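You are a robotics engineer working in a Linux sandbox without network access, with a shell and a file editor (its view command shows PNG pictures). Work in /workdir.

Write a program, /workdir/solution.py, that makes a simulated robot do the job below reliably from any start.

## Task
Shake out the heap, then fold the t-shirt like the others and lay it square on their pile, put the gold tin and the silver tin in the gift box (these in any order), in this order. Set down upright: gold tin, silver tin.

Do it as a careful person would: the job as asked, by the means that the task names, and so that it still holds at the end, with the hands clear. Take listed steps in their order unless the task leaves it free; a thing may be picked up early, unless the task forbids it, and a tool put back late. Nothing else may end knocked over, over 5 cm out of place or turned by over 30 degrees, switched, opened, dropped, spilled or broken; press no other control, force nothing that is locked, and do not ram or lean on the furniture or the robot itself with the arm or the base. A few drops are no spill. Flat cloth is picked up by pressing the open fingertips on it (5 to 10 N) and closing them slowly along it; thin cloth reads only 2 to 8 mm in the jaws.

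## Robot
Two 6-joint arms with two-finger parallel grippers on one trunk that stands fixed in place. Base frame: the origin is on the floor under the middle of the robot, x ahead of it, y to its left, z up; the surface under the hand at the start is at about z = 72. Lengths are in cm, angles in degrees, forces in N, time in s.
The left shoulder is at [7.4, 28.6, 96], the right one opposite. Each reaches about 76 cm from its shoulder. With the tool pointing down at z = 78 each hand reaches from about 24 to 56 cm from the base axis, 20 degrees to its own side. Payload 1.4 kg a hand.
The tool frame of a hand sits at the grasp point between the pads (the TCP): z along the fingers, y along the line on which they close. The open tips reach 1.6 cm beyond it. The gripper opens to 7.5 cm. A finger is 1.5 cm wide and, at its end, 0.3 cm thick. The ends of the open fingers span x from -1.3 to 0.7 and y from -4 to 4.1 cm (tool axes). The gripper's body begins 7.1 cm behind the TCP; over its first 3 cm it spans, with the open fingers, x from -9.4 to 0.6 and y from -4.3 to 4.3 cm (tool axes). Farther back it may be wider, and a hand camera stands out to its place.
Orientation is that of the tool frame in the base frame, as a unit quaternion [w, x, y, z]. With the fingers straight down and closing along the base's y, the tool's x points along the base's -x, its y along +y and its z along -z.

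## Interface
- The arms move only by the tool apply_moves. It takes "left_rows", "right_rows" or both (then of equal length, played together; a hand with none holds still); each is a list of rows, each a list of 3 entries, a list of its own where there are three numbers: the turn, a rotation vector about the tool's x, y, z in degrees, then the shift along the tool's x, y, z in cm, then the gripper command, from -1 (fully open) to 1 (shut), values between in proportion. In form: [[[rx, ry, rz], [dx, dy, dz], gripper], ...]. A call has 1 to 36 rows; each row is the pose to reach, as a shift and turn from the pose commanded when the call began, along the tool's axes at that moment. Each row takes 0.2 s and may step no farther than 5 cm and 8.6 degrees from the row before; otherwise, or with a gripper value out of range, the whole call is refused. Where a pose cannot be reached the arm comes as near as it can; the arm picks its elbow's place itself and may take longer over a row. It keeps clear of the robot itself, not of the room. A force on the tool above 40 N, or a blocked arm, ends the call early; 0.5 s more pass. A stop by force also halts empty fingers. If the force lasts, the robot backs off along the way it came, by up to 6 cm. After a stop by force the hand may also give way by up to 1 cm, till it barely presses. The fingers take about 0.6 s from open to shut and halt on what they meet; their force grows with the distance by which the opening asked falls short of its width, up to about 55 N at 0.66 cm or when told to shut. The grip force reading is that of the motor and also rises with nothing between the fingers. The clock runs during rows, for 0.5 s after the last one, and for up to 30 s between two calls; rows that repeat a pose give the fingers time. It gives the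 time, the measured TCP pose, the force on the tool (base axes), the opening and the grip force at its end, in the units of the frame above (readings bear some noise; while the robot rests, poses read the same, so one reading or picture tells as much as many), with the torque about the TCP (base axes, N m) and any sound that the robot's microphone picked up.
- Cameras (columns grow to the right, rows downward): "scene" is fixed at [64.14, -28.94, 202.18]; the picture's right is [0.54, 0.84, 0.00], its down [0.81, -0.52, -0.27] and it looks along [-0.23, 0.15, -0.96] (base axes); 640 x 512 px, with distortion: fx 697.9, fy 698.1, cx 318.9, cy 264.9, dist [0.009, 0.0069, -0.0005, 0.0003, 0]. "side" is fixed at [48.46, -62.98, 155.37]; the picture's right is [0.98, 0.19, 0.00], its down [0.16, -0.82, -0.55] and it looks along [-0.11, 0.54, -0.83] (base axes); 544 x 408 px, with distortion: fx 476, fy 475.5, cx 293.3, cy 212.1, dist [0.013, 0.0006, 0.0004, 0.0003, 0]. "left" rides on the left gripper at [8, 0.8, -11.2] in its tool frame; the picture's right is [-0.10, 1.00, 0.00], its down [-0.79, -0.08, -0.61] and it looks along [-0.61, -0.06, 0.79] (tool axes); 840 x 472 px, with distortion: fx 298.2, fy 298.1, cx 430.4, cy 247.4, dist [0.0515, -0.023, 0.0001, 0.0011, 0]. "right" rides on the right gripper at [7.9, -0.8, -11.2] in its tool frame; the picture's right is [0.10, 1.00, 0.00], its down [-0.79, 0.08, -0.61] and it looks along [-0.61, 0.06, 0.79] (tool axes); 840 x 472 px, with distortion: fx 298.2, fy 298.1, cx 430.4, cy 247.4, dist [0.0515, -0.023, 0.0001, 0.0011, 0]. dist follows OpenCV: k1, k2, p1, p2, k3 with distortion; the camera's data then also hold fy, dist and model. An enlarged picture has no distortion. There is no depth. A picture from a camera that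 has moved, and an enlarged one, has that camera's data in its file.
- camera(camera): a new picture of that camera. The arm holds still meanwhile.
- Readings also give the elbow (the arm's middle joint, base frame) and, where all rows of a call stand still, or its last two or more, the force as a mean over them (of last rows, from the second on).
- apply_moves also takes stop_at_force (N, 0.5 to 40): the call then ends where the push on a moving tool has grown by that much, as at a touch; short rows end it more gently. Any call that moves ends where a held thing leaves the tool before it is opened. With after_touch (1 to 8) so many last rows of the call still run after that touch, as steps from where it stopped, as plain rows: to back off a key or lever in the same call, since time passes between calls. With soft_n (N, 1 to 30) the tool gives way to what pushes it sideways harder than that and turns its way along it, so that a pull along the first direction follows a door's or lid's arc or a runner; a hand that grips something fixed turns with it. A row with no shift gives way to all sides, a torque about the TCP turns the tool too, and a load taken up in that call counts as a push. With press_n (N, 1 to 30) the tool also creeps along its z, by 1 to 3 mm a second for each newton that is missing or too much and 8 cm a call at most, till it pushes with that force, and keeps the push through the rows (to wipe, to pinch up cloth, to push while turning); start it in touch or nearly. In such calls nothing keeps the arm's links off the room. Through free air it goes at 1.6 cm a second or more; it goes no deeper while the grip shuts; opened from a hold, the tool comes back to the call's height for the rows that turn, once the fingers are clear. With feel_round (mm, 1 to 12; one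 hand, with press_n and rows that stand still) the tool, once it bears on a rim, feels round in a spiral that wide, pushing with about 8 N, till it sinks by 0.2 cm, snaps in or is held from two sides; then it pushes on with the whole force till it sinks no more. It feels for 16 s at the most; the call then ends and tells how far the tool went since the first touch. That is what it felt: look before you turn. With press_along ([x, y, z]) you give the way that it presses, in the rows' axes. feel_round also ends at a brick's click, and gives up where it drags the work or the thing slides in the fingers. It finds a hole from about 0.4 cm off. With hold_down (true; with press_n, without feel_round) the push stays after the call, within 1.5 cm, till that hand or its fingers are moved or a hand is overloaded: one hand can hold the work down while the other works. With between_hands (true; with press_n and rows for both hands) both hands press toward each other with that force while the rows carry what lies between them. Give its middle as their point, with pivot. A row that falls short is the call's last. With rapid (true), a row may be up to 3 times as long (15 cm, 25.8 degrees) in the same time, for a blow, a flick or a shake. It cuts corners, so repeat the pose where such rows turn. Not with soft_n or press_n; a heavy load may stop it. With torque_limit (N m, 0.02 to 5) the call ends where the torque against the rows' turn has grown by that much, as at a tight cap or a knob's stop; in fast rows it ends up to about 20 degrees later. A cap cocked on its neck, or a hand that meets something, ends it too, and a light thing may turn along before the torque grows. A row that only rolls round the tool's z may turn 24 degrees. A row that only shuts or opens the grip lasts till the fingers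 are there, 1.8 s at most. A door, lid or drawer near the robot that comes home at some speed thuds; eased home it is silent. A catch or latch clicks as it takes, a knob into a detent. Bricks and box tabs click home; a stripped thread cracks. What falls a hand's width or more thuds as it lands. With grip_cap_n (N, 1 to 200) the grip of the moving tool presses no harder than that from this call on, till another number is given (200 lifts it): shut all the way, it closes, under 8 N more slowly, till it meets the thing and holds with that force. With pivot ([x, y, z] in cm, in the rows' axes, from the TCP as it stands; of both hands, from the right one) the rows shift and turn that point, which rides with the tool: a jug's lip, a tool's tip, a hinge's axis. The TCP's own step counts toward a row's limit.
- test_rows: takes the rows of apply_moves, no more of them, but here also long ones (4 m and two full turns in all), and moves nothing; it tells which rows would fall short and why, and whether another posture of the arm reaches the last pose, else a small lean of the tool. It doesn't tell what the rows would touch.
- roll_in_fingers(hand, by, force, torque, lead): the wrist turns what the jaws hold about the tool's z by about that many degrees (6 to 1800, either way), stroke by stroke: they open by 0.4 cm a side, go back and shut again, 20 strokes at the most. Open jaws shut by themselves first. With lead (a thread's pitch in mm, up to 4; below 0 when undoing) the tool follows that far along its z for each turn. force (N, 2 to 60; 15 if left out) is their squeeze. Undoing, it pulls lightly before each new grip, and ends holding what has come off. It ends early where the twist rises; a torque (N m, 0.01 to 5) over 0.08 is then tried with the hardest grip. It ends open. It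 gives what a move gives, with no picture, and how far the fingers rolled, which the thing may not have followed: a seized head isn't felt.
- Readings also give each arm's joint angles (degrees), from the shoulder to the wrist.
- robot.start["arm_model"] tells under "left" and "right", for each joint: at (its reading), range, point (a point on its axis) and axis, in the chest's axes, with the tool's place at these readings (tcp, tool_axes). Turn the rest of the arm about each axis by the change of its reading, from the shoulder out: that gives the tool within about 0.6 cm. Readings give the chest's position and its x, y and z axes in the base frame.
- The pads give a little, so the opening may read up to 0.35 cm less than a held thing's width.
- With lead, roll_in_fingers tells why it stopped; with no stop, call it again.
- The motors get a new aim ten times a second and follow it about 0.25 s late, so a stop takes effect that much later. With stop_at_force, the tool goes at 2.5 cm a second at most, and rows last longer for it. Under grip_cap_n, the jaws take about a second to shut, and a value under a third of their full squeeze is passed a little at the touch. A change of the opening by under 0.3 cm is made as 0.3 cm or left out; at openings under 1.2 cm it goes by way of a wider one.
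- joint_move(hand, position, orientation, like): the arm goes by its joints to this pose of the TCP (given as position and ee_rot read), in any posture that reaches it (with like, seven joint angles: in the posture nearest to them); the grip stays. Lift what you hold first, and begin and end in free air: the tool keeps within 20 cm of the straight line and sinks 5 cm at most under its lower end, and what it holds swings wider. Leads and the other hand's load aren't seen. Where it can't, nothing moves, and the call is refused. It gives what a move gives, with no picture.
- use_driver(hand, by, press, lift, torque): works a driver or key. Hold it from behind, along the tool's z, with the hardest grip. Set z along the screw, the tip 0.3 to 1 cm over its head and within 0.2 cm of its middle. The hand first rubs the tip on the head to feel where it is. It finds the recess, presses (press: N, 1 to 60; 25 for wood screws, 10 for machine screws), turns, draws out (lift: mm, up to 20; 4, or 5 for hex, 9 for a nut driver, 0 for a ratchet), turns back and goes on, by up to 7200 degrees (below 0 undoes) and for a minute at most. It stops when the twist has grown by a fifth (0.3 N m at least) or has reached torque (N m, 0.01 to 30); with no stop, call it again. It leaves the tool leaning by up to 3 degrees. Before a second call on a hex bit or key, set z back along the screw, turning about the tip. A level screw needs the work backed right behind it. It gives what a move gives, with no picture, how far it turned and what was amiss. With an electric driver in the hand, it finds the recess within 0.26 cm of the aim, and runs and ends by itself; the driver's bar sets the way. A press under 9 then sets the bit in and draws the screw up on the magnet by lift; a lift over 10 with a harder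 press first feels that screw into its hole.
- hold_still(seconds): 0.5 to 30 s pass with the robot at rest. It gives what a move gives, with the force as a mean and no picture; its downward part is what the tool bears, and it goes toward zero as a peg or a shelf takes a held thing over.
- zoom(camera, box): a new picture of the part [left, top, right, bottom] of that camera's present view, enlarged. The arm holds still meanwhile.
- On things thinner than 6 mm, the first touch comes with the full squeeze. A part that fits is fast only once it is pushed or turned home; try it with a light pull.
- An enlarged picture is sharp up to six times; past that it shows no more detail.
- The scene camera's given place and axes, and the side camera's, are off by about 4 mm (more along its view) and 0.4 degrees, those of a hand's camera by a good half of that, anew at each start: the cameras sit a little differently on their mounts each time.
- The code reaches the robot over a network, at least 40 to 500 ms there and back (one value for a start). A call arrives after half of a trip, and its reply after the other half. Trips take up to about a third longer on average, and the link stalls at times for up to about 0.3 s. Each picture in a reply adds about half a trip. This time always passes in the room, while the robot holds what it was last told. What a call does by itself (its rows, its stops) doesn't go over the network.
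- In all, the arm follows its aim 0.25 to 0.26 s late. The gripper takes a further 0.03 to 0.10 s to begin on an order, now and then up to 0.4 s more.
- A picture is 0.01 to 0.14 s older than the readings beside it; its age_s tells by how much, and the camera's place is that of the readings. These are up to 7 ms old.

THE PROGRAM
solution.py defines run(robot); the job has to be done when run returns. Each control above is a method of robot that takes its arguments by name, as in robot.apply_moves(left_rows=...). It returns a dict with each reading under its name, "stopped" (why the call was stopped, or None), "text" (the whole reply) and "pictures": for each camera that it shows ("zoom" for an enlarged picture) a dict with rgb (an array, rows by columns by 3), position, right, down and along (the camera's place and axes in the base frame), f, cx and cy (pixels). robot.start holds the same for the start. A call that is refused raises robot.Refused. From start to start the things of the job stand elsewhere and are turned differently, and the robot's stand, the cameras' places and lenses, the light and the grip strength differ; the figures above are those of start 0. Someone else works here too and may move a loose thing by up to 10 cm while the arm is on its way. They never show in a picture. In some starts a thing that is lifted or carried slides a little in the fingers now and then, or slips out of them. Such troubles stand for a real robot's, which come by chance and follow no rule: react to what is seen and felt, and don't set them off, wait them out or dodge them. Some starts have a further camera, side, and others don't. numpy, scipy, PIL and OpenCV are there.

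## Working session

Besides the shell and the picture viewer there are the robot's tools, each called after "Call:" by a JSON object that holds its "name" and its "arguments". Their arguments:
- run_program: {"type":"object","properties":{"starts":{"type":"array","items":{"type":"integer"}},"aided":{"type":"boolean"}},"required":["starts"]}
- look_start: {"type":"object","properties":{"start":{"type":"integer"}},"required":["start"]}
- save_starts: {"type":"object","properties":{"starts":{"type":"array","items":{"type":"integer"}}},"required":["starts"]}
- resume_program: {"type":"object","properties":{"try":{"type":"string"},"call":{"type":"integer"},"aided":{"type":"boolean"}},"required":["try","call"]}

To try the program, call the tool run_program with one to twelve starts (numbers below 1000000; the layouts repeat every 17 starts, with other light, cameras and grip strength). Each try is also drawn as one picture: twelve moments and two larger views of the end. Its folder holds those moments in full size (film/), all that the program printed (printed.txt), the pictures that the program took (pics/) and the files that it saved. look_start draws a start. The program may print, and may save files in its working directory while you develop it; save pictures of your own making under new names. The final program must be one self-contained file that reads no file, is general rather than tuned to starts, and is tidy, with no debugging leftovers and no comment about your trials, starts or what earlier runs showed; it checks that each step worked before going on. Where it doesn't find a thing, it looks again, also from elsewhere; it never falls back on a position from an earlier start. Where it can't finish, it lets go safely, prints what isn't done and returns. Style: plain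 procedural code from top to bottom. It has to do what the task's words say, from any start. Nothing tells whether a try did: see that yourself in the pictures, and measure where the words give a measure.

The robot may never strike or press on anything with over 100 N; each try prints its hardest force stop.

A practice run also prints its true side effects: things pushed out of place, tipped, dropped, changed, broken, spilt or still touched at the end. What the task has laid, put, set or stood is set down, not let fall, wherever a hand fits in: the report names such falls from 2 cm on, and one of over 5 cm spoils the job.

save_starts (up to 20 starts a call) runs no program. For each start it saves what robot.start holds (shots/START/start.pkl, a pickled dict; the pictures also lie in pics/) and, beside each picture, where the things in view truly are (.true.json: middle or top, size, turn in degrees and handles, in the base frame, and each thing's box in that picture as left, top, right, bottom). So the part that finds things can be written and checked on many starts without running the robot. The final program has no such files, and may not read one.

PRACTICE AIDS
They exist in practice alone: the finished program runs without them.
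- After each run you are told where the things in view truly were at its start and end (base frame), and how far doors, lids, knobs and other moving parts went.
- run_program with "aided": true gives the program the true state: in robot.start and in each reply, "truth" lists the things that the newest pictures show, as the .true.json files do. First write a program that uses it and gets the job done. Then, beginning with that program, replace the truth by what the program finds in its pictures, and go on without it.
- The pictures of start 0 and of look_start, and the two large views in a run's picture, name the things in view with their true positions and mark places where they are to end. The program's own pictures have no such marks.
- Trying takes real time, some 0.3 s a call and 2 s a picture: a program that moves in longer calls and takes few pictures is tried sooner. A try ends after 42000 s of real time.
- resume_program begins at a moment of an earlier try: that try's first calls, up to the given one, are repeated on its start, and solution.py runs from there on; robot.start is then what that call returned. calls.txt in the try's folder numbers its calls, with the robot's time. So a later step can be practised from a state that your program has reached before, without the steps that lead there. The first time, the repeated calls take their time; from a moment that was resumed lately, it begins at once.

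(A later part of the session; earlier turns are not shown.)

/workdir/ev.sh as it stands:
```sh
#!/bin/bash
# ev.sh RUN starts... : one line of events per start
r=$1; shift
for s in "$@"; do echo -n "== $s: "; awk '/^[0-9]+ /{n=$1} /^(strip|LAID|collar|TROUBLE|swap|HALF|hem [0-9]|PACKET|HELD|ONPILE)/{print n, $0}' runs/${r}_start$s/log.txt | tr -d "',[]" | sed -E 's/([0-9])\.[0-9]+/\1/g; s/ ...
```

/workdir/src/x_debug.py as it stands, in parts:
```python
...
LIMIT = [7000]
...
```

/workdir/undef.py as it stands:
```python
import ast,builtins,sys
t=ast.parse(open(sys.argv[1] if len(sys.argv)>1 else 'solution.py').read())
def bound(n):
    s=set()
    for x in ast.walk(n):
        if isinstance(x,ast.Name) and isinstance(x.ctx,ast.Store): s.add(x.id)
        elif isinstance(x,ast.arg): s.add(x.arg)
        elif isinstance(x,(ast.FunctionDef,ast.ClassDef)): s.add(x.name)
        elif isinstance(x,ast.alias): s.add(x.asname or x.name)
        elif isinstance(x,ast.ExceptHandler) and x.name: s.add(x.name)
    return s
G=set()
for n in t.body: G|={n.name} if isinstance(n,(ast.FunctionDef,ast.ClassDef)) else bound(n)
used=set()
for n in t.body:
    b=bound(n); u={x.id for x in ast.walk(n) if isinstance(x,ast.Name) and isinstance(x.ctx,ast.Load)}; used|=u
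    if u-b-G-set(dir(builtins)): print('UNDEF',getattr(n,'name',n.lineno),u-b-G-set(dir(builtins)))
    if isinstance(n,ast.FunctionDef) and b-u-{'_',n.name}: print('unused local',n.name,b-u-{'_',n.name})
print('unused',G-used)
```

Call:
{"name": "run_program", "arguments": {"starts": [0,4,7,8,9,10,11,12,13,15], "aided": true}}

```text
start 0: the program ran to its end; ended at 722 s after 405 calls; force stops 0; side effects: promo board was pushed out of place; picture: runs/048_start0/film.png
truly, at the start (base frame, cm): teal promo t-shirt middle [53.8, -41.2, 75.5], its own corners (two of the hem, then the upper outer ends) [[59.9, -38.7, 72.1], [54.8, -43.4, 72.1], [43.0, -40.1, 72.1], [51.4, -37.2, 72.1]], the middle of its top edge [52.3, -39.0, 79.7], 17% lying open; gold tin middle [42.5, 0.9, 75.3], turned -113.0 degrees; gift box top [53.4, -7.9, 72.8], turned -113.0 degrees; silver tin middle [39.6, -5.9, 75.3], turned -113.0 degrees; barcode reader clear key middle [36.6, 23.8, 76.3], slid to -0.0 (shut 0.0, open 0.2); barcode reader power key middle [38.0, 26.2, 76.3], slid to -0.0 (shut 0.0, open 0.2); barcode reader middle [39.0, 24.0, 74.2], turned -30.0 degrees; gift tray middle [47.9, -5.5, 72.5], turned -113.0 degrees; gift box middle [53.4, -7.9, 74.9], turned -113.0 degrees
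truly, at the end (base frame, cm): teal promo t-shirt middle [38.8, -17.5, 75.6], its own corners (two of the hem, then the upper outer ends) [[38.3, -18.9, 72.7], [36.9, -22.8, 72.2], [42.2, -18.2, 74.5], [43.0, -11.9, 73.4]], the middle of its top edge [46.1, -14.2, 77.4], 14% lying open; gold tin middle [56.4, -4.1, 75.7], turned -108.0 degrees; gift box top [53.4, -5.0, 72.8], turned -95.0 degrees; silver tin middle [51.0, -6.3, 75.7], turned -100.0 degrees; folded teal t-shirt middle [41.1, -45.8, 77.8], turned -163.0 degrees; barcode reader power key middle [37.9, 26.3, 76.3], slid to -0.0 (shut 0.0, open 0.2); barcode reader clear key middle [36.5, 23.8, 76.3], slid to -0.0 (shut 0.0, open 0.2); folded teal t-shirt middle [42.0, -46.2, 75.7], turned -162.0 degrees; folded teal t-shirt middle [41.5, -45.9, 73.6], turned -165.0 degrees; barcode reader middle [39.0, 24.0, 74.2], turned -30.0 degrees; t-shirt board middle [41.0, -45.6, 72.3], turned -164.0 degrees; strawberry wafer pack middle [57.0, 38.5, 73.1], turned -86.0 degrees
truly, parts that move: barcode reader clear key slides from 0 (shut) to 2 (open) mm: -0 at the start, -0 to -0 on the way, -0 at the end; barcode reader power key slides from 0 (shut) to 2 (open) mm: -0 at the start, -0 to -0 on the way, -0 at the end
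Not done: folding the shirt onto the pile; the fingers did not catch the folded shirt.
Not done: putting the pile's board back; the board with the pile did not get to its place.

start 4: the program crashed; ended at 707 s after 367 calls; force stops 1, the hardest at 66 N; side effects: reader was pushed out of place; reader clear was pressed out of turn; silver gift tin is still touched; promo tee is still touched; picture: runs/048_start4/film.png
truly, at the start (base frame, cm): teal promo t-shirt middle [48.8, -46.1, 75.5], its own corners (two of the hem, then the upper outer ends) [[54.9, -43.7, 72.1], [49.8, -48.4, 72.1], [38.0, -45.1, 72.1], [46.4, -42.2, 72.1]], the middle of its top edge [47.3, -44.0, 79.7], 17% lying open; gold tin middle [34.5, -4.6, 75.3], turned -98.0 degrees; gift box top [47.4, -10.1, 72.8], turned -98.0 degrees; silver tin middle [33.5, -11.9, 75.3], turned -98.0 degrees; barcode reader clear key middle [31.6, 18.8, 76.3], slid to -0.0 (shut 0.0, open 0.2); barcode reader power key middle [33.0, 21.2, 76.3], slid to -0.0 (shut 0.0, open 0.2); barcode reader middle [34.0, 19.0, 74.2], turned -30.0 degrees; gift tray middle [41.4, -9.3, 72.5], turned -98.0 degrees; gift box middle [47.4, -10.1, 74.9], turned -98.0 degrees
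truly, at the end (base frame, cm): teal promo t-shirt middle [45.6, 13.1, 74.7], its own corners (two of the hem, then the upper outer ends) [[49.4, 15.4, 73.9], [43.2, 17.4, 72.2], [49.1, 10.2, 72.1], [33.9, 12.2, 74.6]], the middle of its top edge [48.1, 3.6, 73.4], 21% lying open; gold tin middle [61.3, 17.0, 75.4], turned -95.0 degrees; gift box top [68.0, 10.2, 72.9], turned -105.0 degrees; silver tin middle [59.3, 13.3, 74.6], turned 77.0 degrees; gift tray middle [61.3, 11.8, 72.7], turned -105.0 degrees; gift box middle [68.0, 10.2, 75.0], turned -105.0 degrees; strawberry wafer pack middle [52.0, 33.5, 73.1], turned -86.0 degrees; barcode reader middle [27.7, 23.3, 74.2], turned -58.0 degrees; barcode reader power key middle [27.8, 25.8, 76.3], slid to -0.0 (shut 0.0, open 0.2); barcode reader clear key middle [25.4, 24.3, 76.3], slid to -0.0 (shut 0.0, open 0.2); folded teal t-shirt middle [47.2, -78.7, 75.7], turned -74.0 degrees; folded teal t-shirt middle [46.9, -79.4, 73.6], turned -77.0 degrees; folded teal t-shirt middle [46.7, -79.8, 77.8], turned -75.0 degrees; t-shirt board middle [46.7, -79.9, 72.3], turned -76.0 degrees
truly, parts that move: barcode reader clear key slides from 0 (shut) to 2 (open) mm: -0 at the start, -0 to 0.1 on the way, -0 at the end; barcode reader power key slides from 0 (shut) to 2 (open) mm: -0 at the start, -0 to -0 on the way, -0 at the end
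Traceback (most recent call last):
  File "solution.py", line 1445, in run
    attempt(robot, 'folding the shirt onto the pile', fold_shirt)
    ~~~~~~~^^^^^^^^^^^^^^^^^^^^^^^^^^^^^^^^^^^^^^^^^^^^^^^^^^^^^^
  File "solution.py", line 1429, in attempt
    step(robot, *arguments)
    ~~~~^^^^^^^^^^^^^^^^^^^
  File "solution.py", line 1405, in fold_shirt
    packet = fold_on_table(robot)
  File "solution.py", line 1195, in fold_on_table
    fold_in_half(robot, open_out(robot))
                        ~~~~~~~~^^^^^^^
  File "solution.py", line 1058, in open_out
    take_hem(robot)
    ~~~~~~~~^^^^^^^
  File "solution.py", line 1021, in take_hem
    width = pull_taut(robot)
  File "solution.py", line 1000, in pull_taut
    carry(robot, lifted(8, *HANDS), abreast((48, place['middle']), 123, max(apart() - 2, 36)))
    ~~~~~^^^^^^^^^^^^^^^^^^^^^^^^^^^^^^^^^^^^^^^^^^^^^^^^^^^^^^^^^^^^^^^^^^^^^^^^^^^^^^^^^^^^^
  File "solution.py", line 860, in carry
    go(robot, *legs, **options)
    ~~^^^^^^^^^^^^^^^^^^^^^^^^^
  File "solution.py", line 239, in go
    if not move(robot, *legs, **options):
           ~~~~^^^^^^^^^^^^^^^^^^^^^^^^^
  File "solution.py", line 230, in move
    done = play(robot, plan(legs, step, turn), **options)
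  File "solution.py", line 181, in play
    reading.update(robot.apply_moves(**arguments, **options))
                   ~~~~~~~~~~~~~~~~~^^^^^^^^^^^^^^^^^^^^^^^^
  File "solution.py", line 1484, in call
    if time.time() - s.t0 > LIMIT[0]: raise TimeoutError('time')
                                      ^^^^^^^^^^^^^^^^^^^^^^^^^^
TimeoutError: time

start 7: the program crashed; ended at 743 s after 408 calls; force stops 0; side effects: promo tee is still touched; picture: runs/048_start7/film.png
truly, at the start (base frame, cm): teal promo t-shirt middle [51.3, -42.1, 75.6], its own corners (two of the hem, then the upper outer ends) [[50.9, -49.5, 72.3], [49.2, -40.9, 74.0], [61.4, -40.6, 72.1], [43.6, -47.5, 72.1]], the middle of its top edge [56.1, -32.8, 72.3], 17% lying open; gold tin middle [41.4, -0.6, 75.3], turned -110.0 degrees; gift box top [52.9, -8.7, 72.8], turned -110.0 degrees; silver tin middle [38.9, -7.6, 75.3], turned -110.0 degrees; barcode reader power key middle [38.0, 26.2, 76.3], slid to -0.0 (shut 0.0, open 0.2); barcode reader clear key middle [36.6, 23.8, 76.3], slid to -0.0 (shut 0.0, open 0.2); barcode reader middle [39.0, 24.0, 74.2], turned -30.0 degrees; gift tray middle [47.2, -6.6, 72.5], turned -110.0 degrees; gift box middle [52.9, -8.7, 74.9], turned -110.0 degrees; strawberry wafer pack middle [57.0, 38.5, 73.1], turned -86.0 degrees
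truly, at the end (base frame, cm): teal promo t-shirt middle [40.5, -14.3, 76.0], its own corners (two of the hem, then the upper outer ends) [[28.6, 0.1, 85.3], [29.1, -31.0, 89.0], [50.5, -35.2, 72.9], [50.2, 4.0, 72.9]], the middle of its top edge [59.4, -10.0, 72.4], 62% lying open; gold tin middle [67.1, 24.5, 75.3], turned -88.0 degrees; gift box top [80.9, 21.5, 72.8], turned -87.0 degrees; silver tin middle [67.4, 17.1, 75.3], turned -88.0 degrees; barcode reader clear key middle [36.6, 23.8, 76.3], slid to -0.0 (shut 0.0, open 0.2); barcode reader middle [39.0, 24.0, 74.2], turned -30.0 degrees; barcode reader power key middle [38.0, 26.3, 76.3], slid to -0.0 (shut 0.0, open 0.2)
truly, parts that move: barcode reader power key slides from 0 (shut) to 2 (open) mm: -0 at the start, -0 to -0 on the way, -0 at the end; barcode reader clear key slides from 0 (shut) to 2 (open) mm: -0 at the start, -0 to -0 on the way, -0 at the end
Traceback (most recent call last):
  File "solution.py", line 1445, in run
    attempt(robot, 'folding the shirt onto the pile', fold_shirt)
    ~~~~~~~^^^^^^^^^^^^^^^^^^^^^^^^^^^^^^^^^^^^^^^^^^^^^^^^^^^^^^
  File "solution.py", line 1429, in attempt
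    step(robot, *arguments)
    ~~~~^^^^^^^^^^^^^^^^^^^
  File "solution.py", line 1405, in fold_shirt
    packet = fold_on_table(robot)
  File "solution.py", line 1195, in fold_on_table
    fold_in_half(robot, open_out(robot))
                        ~~~~~~~~^^^^^^^
  File "solution.py", line 1061, in open_out
    view, shirt = spread(robot, SHIRT_WIDTH - 2, 61, 49)
                  ~~~~~~^^^^^^^^^^^^^^^^^^^^^^^^^^^^^^^^
  File "solution.py", line 1012, in spread
    view = see_shirt(robot)
  File "solution.py", line 752, in see_shirt
    view = overview(robot, level, (abs(MAP_X - 52) < 14) & (abs(MAP_Y - place['middle']) < 22))
  File "solution.py", line 535, in overview
    picture = snap(robot, camera)
  File "solution.py", line 325, in snap
    picture = dict(robot.camera(camera=camera)['pictures'][camera])
                   ~~~~~~~~~~~~^^^^^^^^^^^^^^^
  File "solution.py", line 1484, in call
    if time.time() - s.t0 > LIMIT[0]: raise TimeoutError('time')
                                      ^^^^^^^^^^^^^^^^^^^^^^^^^^
TimeoutError: time

start 8: the program crashed; ended at 761 s after 361 calls; force stops 0; side effects: reader tipped; reader on the floor; reader was pushed out of place; gift tray was pushed out of place; promo tee is still touched; reader was dropped, not set down; picture: runs/048_start8/film.png
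truly, at the start (base frame, cm): teal promo t-shirt middle [52.7, -47.9, 75.6], its own corners (two of the hem, then the upper outer ends) [[53.1, -40.6, 72.3], [54.8, -49.1, 74.0], [42.6, -49.5, 72.1], [60.4, -42.5, 72.1]], the middle of its top edge [47.9, -57.2, 72.3], 16% lying open; gold tin middle [37.7, -3.2, 75.3], turned -84.0 degrees; gift box top [51.5, -5.5, 72.8], turned -84.0 degrees; silver tin middle [38.5, -10.6, 75.3], turned -84.0 degrees; barcode reader power key middle [38.0, 21.2, 76.3], slid to -0.0 (shut 0.0, open 0.2); barcode reader clear key middle [36.6, 18.8, 76.3], slid to -0.0 (shut 0.0, open 0.2); barcode reader middle [39.0, 19.0, 74.2], turned -30.0 degrees; strawberry wafer pack middle [57.0, 33.5, 73.1], turned -86.0 degrees; gift tray middle [45.5, -6.1, 72.5], turned -84.0 degrees
truly, at the end (base frame, cm): teal promo t-shirt middle [48.4, -18.3, 105.9], its own corners (two of the hem, then the upper outer ends) [[50.4, -33.7, 87.5], [45.7, -1.5, 83.0], [48.5, 2.4, 116.0], [49.9, -34.7, 120.1]], the middle of its top edge [55.8, -18.7, 108.8], 21% lying open; gift box top [76.8, 10.5, 72.8], turned -95.0 degrees; silver tin middle [63.2, 7.9, 75.3], turned -95.0 degrees
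truly, parts that move: barcode reader power key slides from 0 (shut) to 2 (open) mm: -0 at the start, -0 to -0 on the way, -0 at the end; barcode reader clear key slides from 0 (shut) to 2 (open) mm: -0 at the start, -0 to -0 on the way, -0 at the end
Traceback (most recent call last):
  File "solution.py", line 1445, in run
    attempt(robot, 'folding the shirt onto the pile', fold_shirt)
    ~~~~~~~^^^^^^^^^^^^^^^^^^^^^^^^^^^^^^^^^^^^^^^^^^^^^^^^^^^^^^
  File "solution.py", line 1429, in attempt
    step(robot, *arguments)
    ~~~~^^^^^^^^^^^^^^^^^^^
  File "solution.py", line 1405, in fold_shirt
    packet = fold_on_table(robot)
  File "solution.py", line 1195, in fold_on_table
    fold_in_half(robot, open_out(robot))
                        ~~~~~~~~^^^^^^^
  File "solution.py", line 1058, in open_out
    take_hem(robot)
    ~~~~~~~~^^^^^^^
  File "solution.py", line 1021, in take_hem
    width = pull_taut(robot)
  File "solution.py", line 1002, in pull_taut
    carry(robot, abreast((48, place['middle']), 123, apart() + 4.5))
    ~~~~~^^^^^^^^^^^^^^^^^^^^^^^^^^^^^^^^^^^^^^^^^^^^^^^^^^^^^^^^^^^
  File "solution.py", line 860, in carry
    go(robot, *legs, **options)
    ~~^^^^^^^^^^^^^^^^^^^^^^^^^
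  File "solution.py", line 239, in go
    if not move(robot, *legs, **options):
           ~~~~^^^^^^^^^^^^^^^^^^^^^^^^^
  File "solution.py", line 230, in move
    done = play(robot, plan(legs, step, turn), **options)
  File "solution.py", line 181, in play
    reading.update(robot.apply_moves(**arguments, **options))
                   ~~~~~~~~~~~~~~~~~^^^^^^^^^^^^^^^^^^^^^^^^
  File "solution.py", line 1484, in call
    if time.time() - s.t0 > LIMIT[0]: raise TimeoutError('time')
                                      ^^^^^^^^^^^^^^^^^^^^^^^^^^
TimeoutError: time

start 9: the program ran to its end; ended at 585 s after 304 calls; force stops 1, the hardest at 46 N; side effects: none; picture: runs/048_start9/film.png
truly, at the start (base frame, cm): teal promo t-shirt middle [40.2, -33.9, 75.5], its own corners (two of the hem, then the upper outer ends) [[34.1, -36.4, 72.1], [39.2, -31.6, 72.1], [51.0, -34.9, 72.1], [42.5, -37.8, 72.1]], the middle of its top edge [41.7, -36.1, 79.6], 17% lying open; gold tin middle [27.5, 11.6, 75.3], turned -81.0 degrees; gift box top [41.5, 10.0, 72.8], turned -81.0 degrees; silver tin middle [28.7, 4.3, 75.3], turned -81.0 degrees; barcode reader power key middle [28.0, 36.2, 76.3], slid to -0.0 (shut 0.0, open 0.2); barcode reader clear key middle [26.6, 33.8, 76.3], slid to -0.0 (shut 0.0, open 0.2); barcode reader middle [29.0, 34.0, 74.2], turned -30.0 degrees; strawberry wafer pack middle [47.0, 48.5, 73.1], turned -86.0 degrees; gift box middle [41.5, 10.0, 74.9], turned -81.0 degrees; gift tray middle [35.5, 9.1, 72.5], turned -81.0 degrees
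truly, at the end (base frame, cm): teal promo t-shirt middle [42.7, -66.4, 80.4], its own corners (two of the hem, then the upper outer ends) [[46.7, -71.0, 79.4], [48.1, -70.6, 81.3], [43.9, -62.8, 80.0], [42.5, -70.7, 78.9]], the middle of its top edge [54.8, -70.8, 79.0], 25% lying open; gold tin middle [44.7, 9.3, 75.7], turned -73.0 degrees; gift box top [41.7, 10.7, 72.8], turned -82.0 degrees; silver tin middle [39.4, 11.9, 75.7], turned -63.0 degrees; barcode reader power key middle [28.0, 36.2, 76.3], slid to -0.0 (shut 0.0, open 0.2); barcode reader clear key middle [26.6, 33.8, 76.3], slid to -0.0 (shut 0.0, open 0.2); barcode reader middle [29.0, 34.0, 74.2], turned -30.0 degrees; folded teal t-shirt middle [43.0, -68.5, 77.8], turned -117.0 degrees; strawberry wafer pack middle [47.0, 48.5, 73.1], turned -86.0 degrees; folded teal t-shirt middle [43.6, -67.9, 75.7], turned -116.0 degrees; folded teal t-shirt middle [42.8, -68.1, 73.6], turned -119.0 degrees; t-shirt board middle [42.9, -68.5, 72.3], turned -118.0 degrees; gift tray middle [35.5, 10.0, 72.5], turned -82.0 degrees; gift box middle [41.7, 10.7, 74.9], turned -82.0 degrees
truly, parts that move: barcode reader power key slides from 0 (shut) to 2 (open) mm: -0 at the start, -0 to -0 on the way, -0 at the end; barcode reader clear key slides from 0 (shut) to 2 (open) mm: -0 at the start, -0 to -0 on the way, -0 at the end; cardboard liner flap turns from 0 (shut) to 93 (open) degrees: 93 at the start, 93 to 93 on the way, 93 at the end

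start 10: the program crashed; ended at 1111 s after 564 calls; force stops 0; side effects: gift tray is still touched; picture: runs/048_start10/film.png
truly, at the start (base frame, cm): teal promo t-shirt middle [52.7, -37.9, 75.6], its own corners (two of the hem, then the upper outer ends) [[53.1, -30.6, 72.3], [54.8, -39.1, 74.0], [42.6, -39.5, 72.1], [60.4, -32.5, 72.1]], the middle of its top edge [47.9, -47.2, 72.3], 16% lying open; gold tin middle [37.2, 4.4, 75.3], turned -83.0 degrees; gift box top [51.1, 2.5, 72.8], turned -83.0 degrees; silver tin middle [38.1, -2.9, 75.3], turned -83.0 degrees; gift tray middle [45.1, 1.7, 72.5], turned -83.0 degrees; barcode reader clear key middle [36.6, 28.8, 76.3], slid to -0.0 (shut 0.0, open 0.2); gift box middle [51.1, 2.5, 74.9], turned -83.0 degrees; barcode reader power key middle [38.0, 31.2, 76.3], slid to -0.0 (shut 0.0, open 0.2); barcode reader middle [39.0, 29.0, 74.2], turned -30.0 degrees
truly, at the end (base frame, cm): teal promo t-shirt middle [31.7, -14.3, 73.3], its own corners (two of the hem, then the upper outer ends) [[35.1, -24.8, 72.2], [37.9, -18.3, 73.1], [31.9, -14.3, 72.9], [30.8, -19.9, 72.1]], the middle of its top edge [40.0, -24.5, 72.2], 21% lying open; gold tin middle [38.1, 4.8, 75.3], turned -83.0 degrees; gift box top [52.0, 2.8, 72.8], turned -83.0 degrees; silver tin middle [39.0, -2.5, 75.3], turned -83.0 degrees; gift tray middle [46.1, 2.1, 72.5], turned -83.0 degrees; gift box middle [52.0, 2.8, 74.9], turned -83.0 degrees; barcode reader clear key middle [36.6, 28.8, 76.3], slid to -0.0 (shut 0.0, open 0.2); barcode reader middle [39.0, 29.0, 74.2], turned -30.0 degrees; barcode reader power key middle [38.0, 31.2, 76.3], slid to -0.0 (shut 0.0, open 0.2); folded teal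 t-shirt middle [52.8, -69.8, 77.8], turned -89.0 degrees; folded teal t-shirt middle [53.6, -69.1, 75.7], turned -88.0 degrees; folded teal t-shirt middle [52.7, -69.9, 73.6], turned -90.0 degrees; t-shirt board middle [52.7, -69.9, 72.3], turned -89.0 degrees
truly, parts that move: barcode reader clear key slides from 0 (shut) to 2 (open) mm: -0 at the start, -0 to -0 on the way, -0 at the end; barcode reader power key slides from 0 (shut) to 2 (open) mm: -0 at the start, -0 to -0 on the way, -0 at the end
Not done: folding the shirt onto the pile; the board with the pile did not get to its place.
Traceback (most recent call last):
  File "solution.py", line 1447, in run
    attempt(robot, 'putting the tray back', put_tray_back)
    ~~~~~~~^^^^^^^^^^^^^^^^^^^^^^^^^^^^^^^^^^^^^^^^^^^^^^^
  File "solution.py", line 1429, in attempt
    step(robot, *arguments)
    ~~~~^^^^^^^^^^^^^^^^^^^
  File "solution.py", line 1424, in put_tray_back
    slide_tray(robot, place['tray home'], 2.5)
    ~~~~~~~~~~^^^^^^^^^^^^^^^^^^^^^^^^^^^^^^^^
  File "solution.py", line 657, in slide_tray
    move(robot, {**legs[-1], 'rows': 2})
    ~~~~^^^^^^^^^^^^^^^^^^^^^^^^^^^^^^^^
  File "solution.py", line 230, in move
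    done = play(robot, plan(legs, step, turn), **options)
  File "solution.py", line 181, in play
    reading.update(robot.apply_moves(**arguments, **options))
                   ~~~~~~~~~~~~~~~~~^^^^^^^^^^^^^^^^^^^^^^^^
  File "solution.py", line 1484, in call
    if time.time() - s.t0 > LIMIT[0]: raise TimeoutError('time')
                                      ^^^^^^^^^^^^^^^^^^^^^^^^^^
TimeoutError: time

start 11: the program crashed; ended at 765 s after 402 calls; force stops 0; side effects: promo tee is still touched; picture: runs/048_start11/film.png
truly, at the start (base frame, cm): teal promo t-shirt middle [56.3, -47.1, 75.6], its own corners (two of the hem, then the upper outer ends) [[55.9, -54.5, 72.3], [54.2, -45.9, 74.0], [66.4, -45.6, 72.1], [48.6, -52.5, 72.1]], the middle of its top edge [61.1, -37.8, 72.3], 17% lying open; gold tin middle [42.8, -5.8, 75.3], turned -90.0 degrees; gift box top [56.3, -9.4, 72.8], turned -90.0 degrees; silver tin middle [42.8, -13.2, 75.3], turned -90.0 degrees; barcode reader clear key middle [41.6, 18.8, 76.3], slid to -0.0 (shut 0.0, open 0.2); barcode reader power key middle [43.0, 21.2, 76.3], slid to -0.0 (shut 0.0, open 0.2); barcode reader middle [44.0, 19.0, 74.2], turned -30.0 degrees; gift tray middle [50.3, -9.5, 72.5], turned -90.0 degrees; gift box middle [56.3, -9.4, 74.9], turned -90.0 degrees
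truly, at the end (base frame, cm): teal promo t-shirt middle [44.7, -20.0, 72.8], its own corners (two of the hem, then the upper outer ends) [[40.6, 6.9, 72.2], [62.3, -1.6, 72.2], [61.1, -37.3, 75.2], [46.4, -21.4, 73.8]], the middle of its top edge [34.1, -37.4, 73.3], 62% lying open; gold tin middle [62.1, 18.5, 75.3], turned -98.0 degrees; gift box top [74.9, 12.9, 72.8], turned -98.0 degrees; silver tin middle [61.4, 11.7, 75.3], turned -98.0 degrees; barcode reader clear key middle [41.6, 18.8, 76.3], slid to -0.0 (shut 0.0, open 0.2); barcode reader middle [44.0, 19.0, 74.2], turned -30.0 degrees; barcode reader power key middle [43.0, 21.2, 76.3], slid to -0.0 (shut 0.0, open 0.2); gift tray middle [69.0, 13.8, 72.5], turned -98.0 degrees; strawberry wafer pack middle [62.0, 33.5, 73.1], turned -86.0 degrees; gift box middle [74.9, 12.9, 74.9], turned -98.0 degrees; folded teal t-shirt middle [56.9, -73.0, 75.7], turned -76.0 degrees; folded teal t-shirt middle [56.3, -74.2, 77.8], turned -77.0 degrees; folded teal t-shirt middle [56.5, -73.7, 73.6], turned -79.0 degrees; t-shirt board middle [56.3, -74.3, 72.3], turned -77.0 degrees
truly, parts that move: barcode reader clear key slides from 0 (shut) to 2 (open) mm: -0 at the start, -0 to -0 on the way, -0 at the end; barcode reader power key slides from 0 (shut) to 2 (open) mm: -0 at the start, -0 to -0 on the way, -0 at the end
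Traceback (most recent call last):
  File "solution.py", line 1445, in run
    attempt(robot, 'folding the shirt onto the pile', fold_shirt)
    ~~~~~~~^^^^^^^^^^^^^^^^^^^^^^^^^^^^^^^^^^^^^^^^^^^^^^^^^^^^^^
  File "solution.py", line 1429, in attempt
    step(robot, *arguments)
    ~~~~^^^^^^^^^^^^^^^^^^^
  File "solution.py", line 1405, in fold_shirt
    packet = fold_on_table(robot)
  File "solution.py", line 1195, in fold_on_table
    fold_in_half(robot, open_out(robot))
                        ~~~~~~~~^^^^^^^
  File "solution.py", line 1058, in open_out
    take_hem(robot)
    ~~~~~~~~^^^^^^^
  File "solution.py", line 1021, in take_hem
    width = pull_taut(robot)
  File "solution.py", line 1000, in pull_taut
    carry(robot, lifted(8, *HANDS), abreast((48, place['middle']), 123, max(apart() - 2, 36)))
    ~~~~~^^^^^^^^^^^^^^^^^^^^^^^^^^^^^^^^^^^^^^^^^^^^^^^^^^^^^^^^^^^^^^^^^^^^^^^^^^^^^^^^^^^^^
  File "solution.py", line 860, in carry
    go(robot, *legs, **options)
    ~~^^^^^^^^^^^^^^^^^^^^^^^^^
  File "solution.py", line 239, in go
    if not move(robot, *legs, **options):
           ~~~~^^^^^^^^^^^^^^^^^^^^^^^^^
  File "solution.py", line 230, in move
    done = play(robot, plan(legs, step, turn), **options)
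  File "solution.py", line 181, in play
    reading.update(robot.apply_moves(**arguments, **options))
                   ~~~~~~~~~~~~~~~~~^^^^^^^^^^^^^^^^^^^^^^^^
  File "solution.py", line 1484, in call
    if time.time() - s.t0 > LIMIT[0]: raise TimeoutError('time')
                                      ^^^^^^^^^^^^^^^^^^^^^^^^^^
TimeoutError: time

start 12: the program ran to its end; ended at 599 s after 310 calls; force stops 0; side effects: none; picture: runs/048_start12/film.png
truly, at the start (base frame, cm): teal promo t-shirt middle [43.8, -41.1, 75.5], its own corners (two of the hem, then the upper outer ends) [[49.9, -38.7, 72.1], [44.8, -43.4, 72.1], [33.0, -40.1, 72.1], [41.4, -37.2, 72.1]], the middle of its top edge [42.3, -39.0, 79.7], 17% lying open; gold tin middle [30.7, 0.1, 75.3], turned -111.0 degrees; gift box top [42.0, -8.2, 72.8], turned -111.0 degrees; silver tin middle [28.0, -6.8, 75.3], turned -111.0 degrees; barcode reader clear key middle [26.6, 23.8, 76.3], slid to -0.0 (shut 0.0, open 0.2); gift tray middle [36.4, -6.1, 72.5], turned -111.0 degrees; barcode reader power key middle [28.0, 26.2, 76.3], slid to -0.0 (shut 0.0, open 0.2); barcode reader middle [29.0, 24.0, 74.2], turned -30.0 degrees; gift box middle [42.0, -8.2, 74.9], turned -111.0 degrees
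truly, at the end (base frame, cm): teal promo t-shirt middle [38.8, -18.5, 74.9], its own corners (two of the hem, then the upper outer ends) [[47.0, -23.0, 72.1], [41.6, -23.5, 74.1], [38.7, -22.1, 72.6], [40.1, -14.4, 72.3]], the middle of its top edge [49.8, -16.0, 74.7], 15% lying open; gold tin middle [44.9, -4.3, 75.7], turned -115.0 degrees; gift box top [42.7, -5.9, 72.8], turned -95.0 degrees; silver tin middle [40.6, -7.6, 75.7], turned -104.0 degrees; barcode reader power key middle [25.0, 26.6, 76.3], slid to -0.0 (shut 0.0, open 0.2); barcode reader clear key middle [23.6, 24.2, 76.3], slid to -0.0 (shut 0.0, open 0.2); barcode reader middle [26.1, 24.4, 74.2], turned -29.0 degrees; strawberry wafer pack middle [47.3, 39.4, 73.1], turned -82.0 degrees; folded teal t-shirt middle [39.9, -77.8, 77.8], turned -109.0 degrees; folded teal t-shirt middle [40.5, -77.8, 75.7], turned -108.0 degrees; folded teal t-shirt middle [39.7, -78.0, 73.6], turned -111.0 degrees; t-shirt board middle [39.8, -77.8, 72.3], turned -110.0 degrees
truly, parts that move: barcode reader clear key slides from 0 (shut) to 2 (open) mm: -0 at the start, -0 to -0 on the way, -0 at the end; barcode reader power key slides from 0 (shut) to 2 (open) mm: -0 at the start, -0 to -0 on the way, -0 at the end
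Not done: folding the shirt onto the pile; the chest is not on top.

start 13: the program crashed; ended at 772 s after 376 calls; force stops 0; side effects: promo tee is still touched; picture: runs/048_start13/film.png
truly, at the start (base frame, cm): teal promo t-shirt middle [51.3, -47.1, 75.6], its own corners (two of the hem, then the upper outer ends) [[50.9, -54.5, 72.3], [49.2, -45.9, 74.0], [61.4, -45.6, 72.1], [43.6, -52.5, 72.1]], the middle of its top edge [56.1, -37.8, 72.3], 17% lying open; gold tin middle [39.1, -4.2, 75.3], turned -101.0 degrees; gift box top [51.6, -10.3, 72.8], turned -101.0 degrees; silver tin middle [37.7, -11.4, 75.3], turned -101.0 degrees; barcode reader clear key middle [36.6, 18.8, 76.3], slid to -0.0 (shut 0.0, open 0.2); barcode reader power key middle [38.0, 21.2, 76.3], slid to -0.0 (shut 0.0, open 0.2); barcode reader middle [39.0, 19.0, 74.2], turned -30.0 degrees; gift tray middle [45.7, -9.2, 72.5], turned -101.0 degrees; gift box middle [51.6, -10.3, 74.9], turned -101.0 degrees
truly, at the end (base frame, cm): teal promo t-shirt middle [47.6, -15.5, 72.7], its own corners (two of the hem, then the upper outer ends) [[43.2, -36.5, 72.2], [31.1, -4.3, 72.2], [39.3, 9.5, 72.5], [47.8, -33.6, 74.4]], the middle of its top edge [36.2, -18.1, 72.7], 49% lying open; gold tin middle [62.5, 16.9, 75.3], turned -89.0 degrees; gift box top [76.1, 13.5, 72.8], turned -89.0 degrees; silver tin middle [62.6, 9.5, 75.3], turned -89.0 degrees; barcode reader middle [39.0, 19.0, 74.2], turned -30.0 degrees; gift tray middle [70.1, 13.4, 72.5], turned -89.0 degrees; gift box middle [76.1, 13.5, 74.9], turned -89.0 degrees; strawberry wafer pack middle [57.0, 33.5, 73.1], turned -86.0 degrees
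truly, parts that move: barcode reader clear key slides from 0 (shut) to 2 (open) mm: -0 at the start, -0 to -0 on the way, -0 at the end; barcode reader power key slides from 0 (shut) to 2 (open) mm: -0 at the start, -0 to -0 on the way, -0 at the end
Traceback (most recent call last):
  File "solution.py", line 1445, in run
    attempt(robot, 'folding the shirt onto the pile', fold_shirt)
    ~~~~~~~^^^^^^^^^^^^^^^^^^^^^^^^^^^^^^^^^^^^^^^^^^^^^^^^^^^^^^
  File "solution.py", line 1429, in attempt
    step(robot, *arguments)
    ~~~~^^^^^^^^^^^^^^^^^^^
  File "solution.py", line 1405, in fold_shirt
    packet = fold_on_table(robot)
  File "solution.py", line 1196, in fold_on_table
    turn_over(robot)
    ~~~~~~~~~^^^^^^^
  File "solution.py", line 1123, in turn_over
    let_go(robot, *HANDS)
    ~~~~~~^^^^^^^^^^^^^^^
  File "solution.py", line 271, in let_go
    move(robot, {hand: here(hand, (0, 0, 0.3), opening) for hand in hands})
    ~~~~^^^^^^^^^^^^^^^^^^^^^^^^^^^^^^^^^^^^^^^^^^^^^^^^^^^^^^^^^^^^^^^^^^^
  File "solution.py", line 230, in move
    done = play(robot, plan(legs, step, turn), **options)
  File "solution.py", line 181, in play
    reading.update(robot.apply_moves(**arguments, **options))
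                   ~~~~~~~~~~~~~~~~~^^^^^^^^^^^^^^^^^^^^^^^^
  File "solution.py", line 1484, in call
    if time.time() - s.t0 > LIMIT[0]: raise TimeoutError('time')
                                      ^^^^^^^^^^^^^^^^^^^^^^^^^^
TimeoutError: time

start 15: the program ran to its end; ended at 574 s after 327 calls; force stops 0; side effects: reader was pushed out of place; picture: runs/048_start15/film.png
truly, at the start (base frame, cm): teal promo t-shirt middle [52.7, -37.9, 75.6], its own corners (two of the hem, then the upper outer ends) [[53.1, -30.6, 72.3], [54.8, -39.1, 74.0], [42.6, -39.5, 72.1], [60.4, -32.5, 72.1]], the middle of its top edge [47.9, -47.2, 72.3], 16% lying open; gold tin middle [36.6, 6.2, 75.3], turned -90.0 degrees; gift box top [50.1, 2.5, 72.8], turned -90.0 degrees; silver tin middle [36.6, -1.2, 75.3], turned -90.0 degrees; gift tray middle [44.1, 2.5, 72.5], turned -90.0 degrees; gift box middle [50.1, 2.5, 74.9], turned -90.0 degrees; barcode reader clear key middle [36.6, 28.8, 76.3], slid to -0.0 (shut 0.0, open 0.2); barcode reader middle [39.0, 29.0, 74.2], turned -30.0 degrees; barcode reader power key middle [38.0, 31.2, 76.3], slid to -0.0 (shut 0.0, open 0.2)
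truly, at the end (base frame, cm): teal promo t-shirt middle [48.8, -72.9, 80.5], its own corners (two of the hem, then the upper outer ends) [[59.8, -70.0, 79.0], [52.9, -71.6, 80.7], [48.8, -70.9, 80.6], [54.4, -76.1, 79.3]], the middle of its top edge [61.5, -76.5, 78.9], 25% lying open; gold tin middle [51.3, 2.0, 75.7], turned -78.0 degrees; gift box top [48.5, 3.3, 72.8], turned -86.0 degrees; silver tin middle [46.0, 4.7, 75.7], turned -72.0 degrees; barcode reader power key middle [29.4, 35.5, 76.3], slid to -0.0 (shut 0.0, open 0.2); barcode reader clear key middle [27.2, 33.7, 76.3], slid to -0.0 (shut 0.0, open 0.2); barcode reader middle [29.6, 33.0, 74.2], turned -50.0 degrees; folded teal t-shirt middle [49.9, -73.8, 77.8], turned -97.0 degrees; folded teal t-shirt middle [50.3, -73.8, 75.7], turned -96.0 degrees; strawberry wafer pack middle [57.0, 43.5, 73.1], turned -86.0 degrees; folded teal t-shirt middle [49.7, -74.6, 73.6], turned -99.0 degrees; t-shirt board middle [49.5, -73.9, 72.3], turned -98.0 degrees
truly, parts that move: barcode reader clear key slides from 0 (shut) to 2 (open) mm: -0 at the start, -0 to -0 on the way, -0 at the end; barcode reader power key slides from 0 (shut) to 2 (open) mm: -0 at the start, -0 to -0 on the way, -0 at the end
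```

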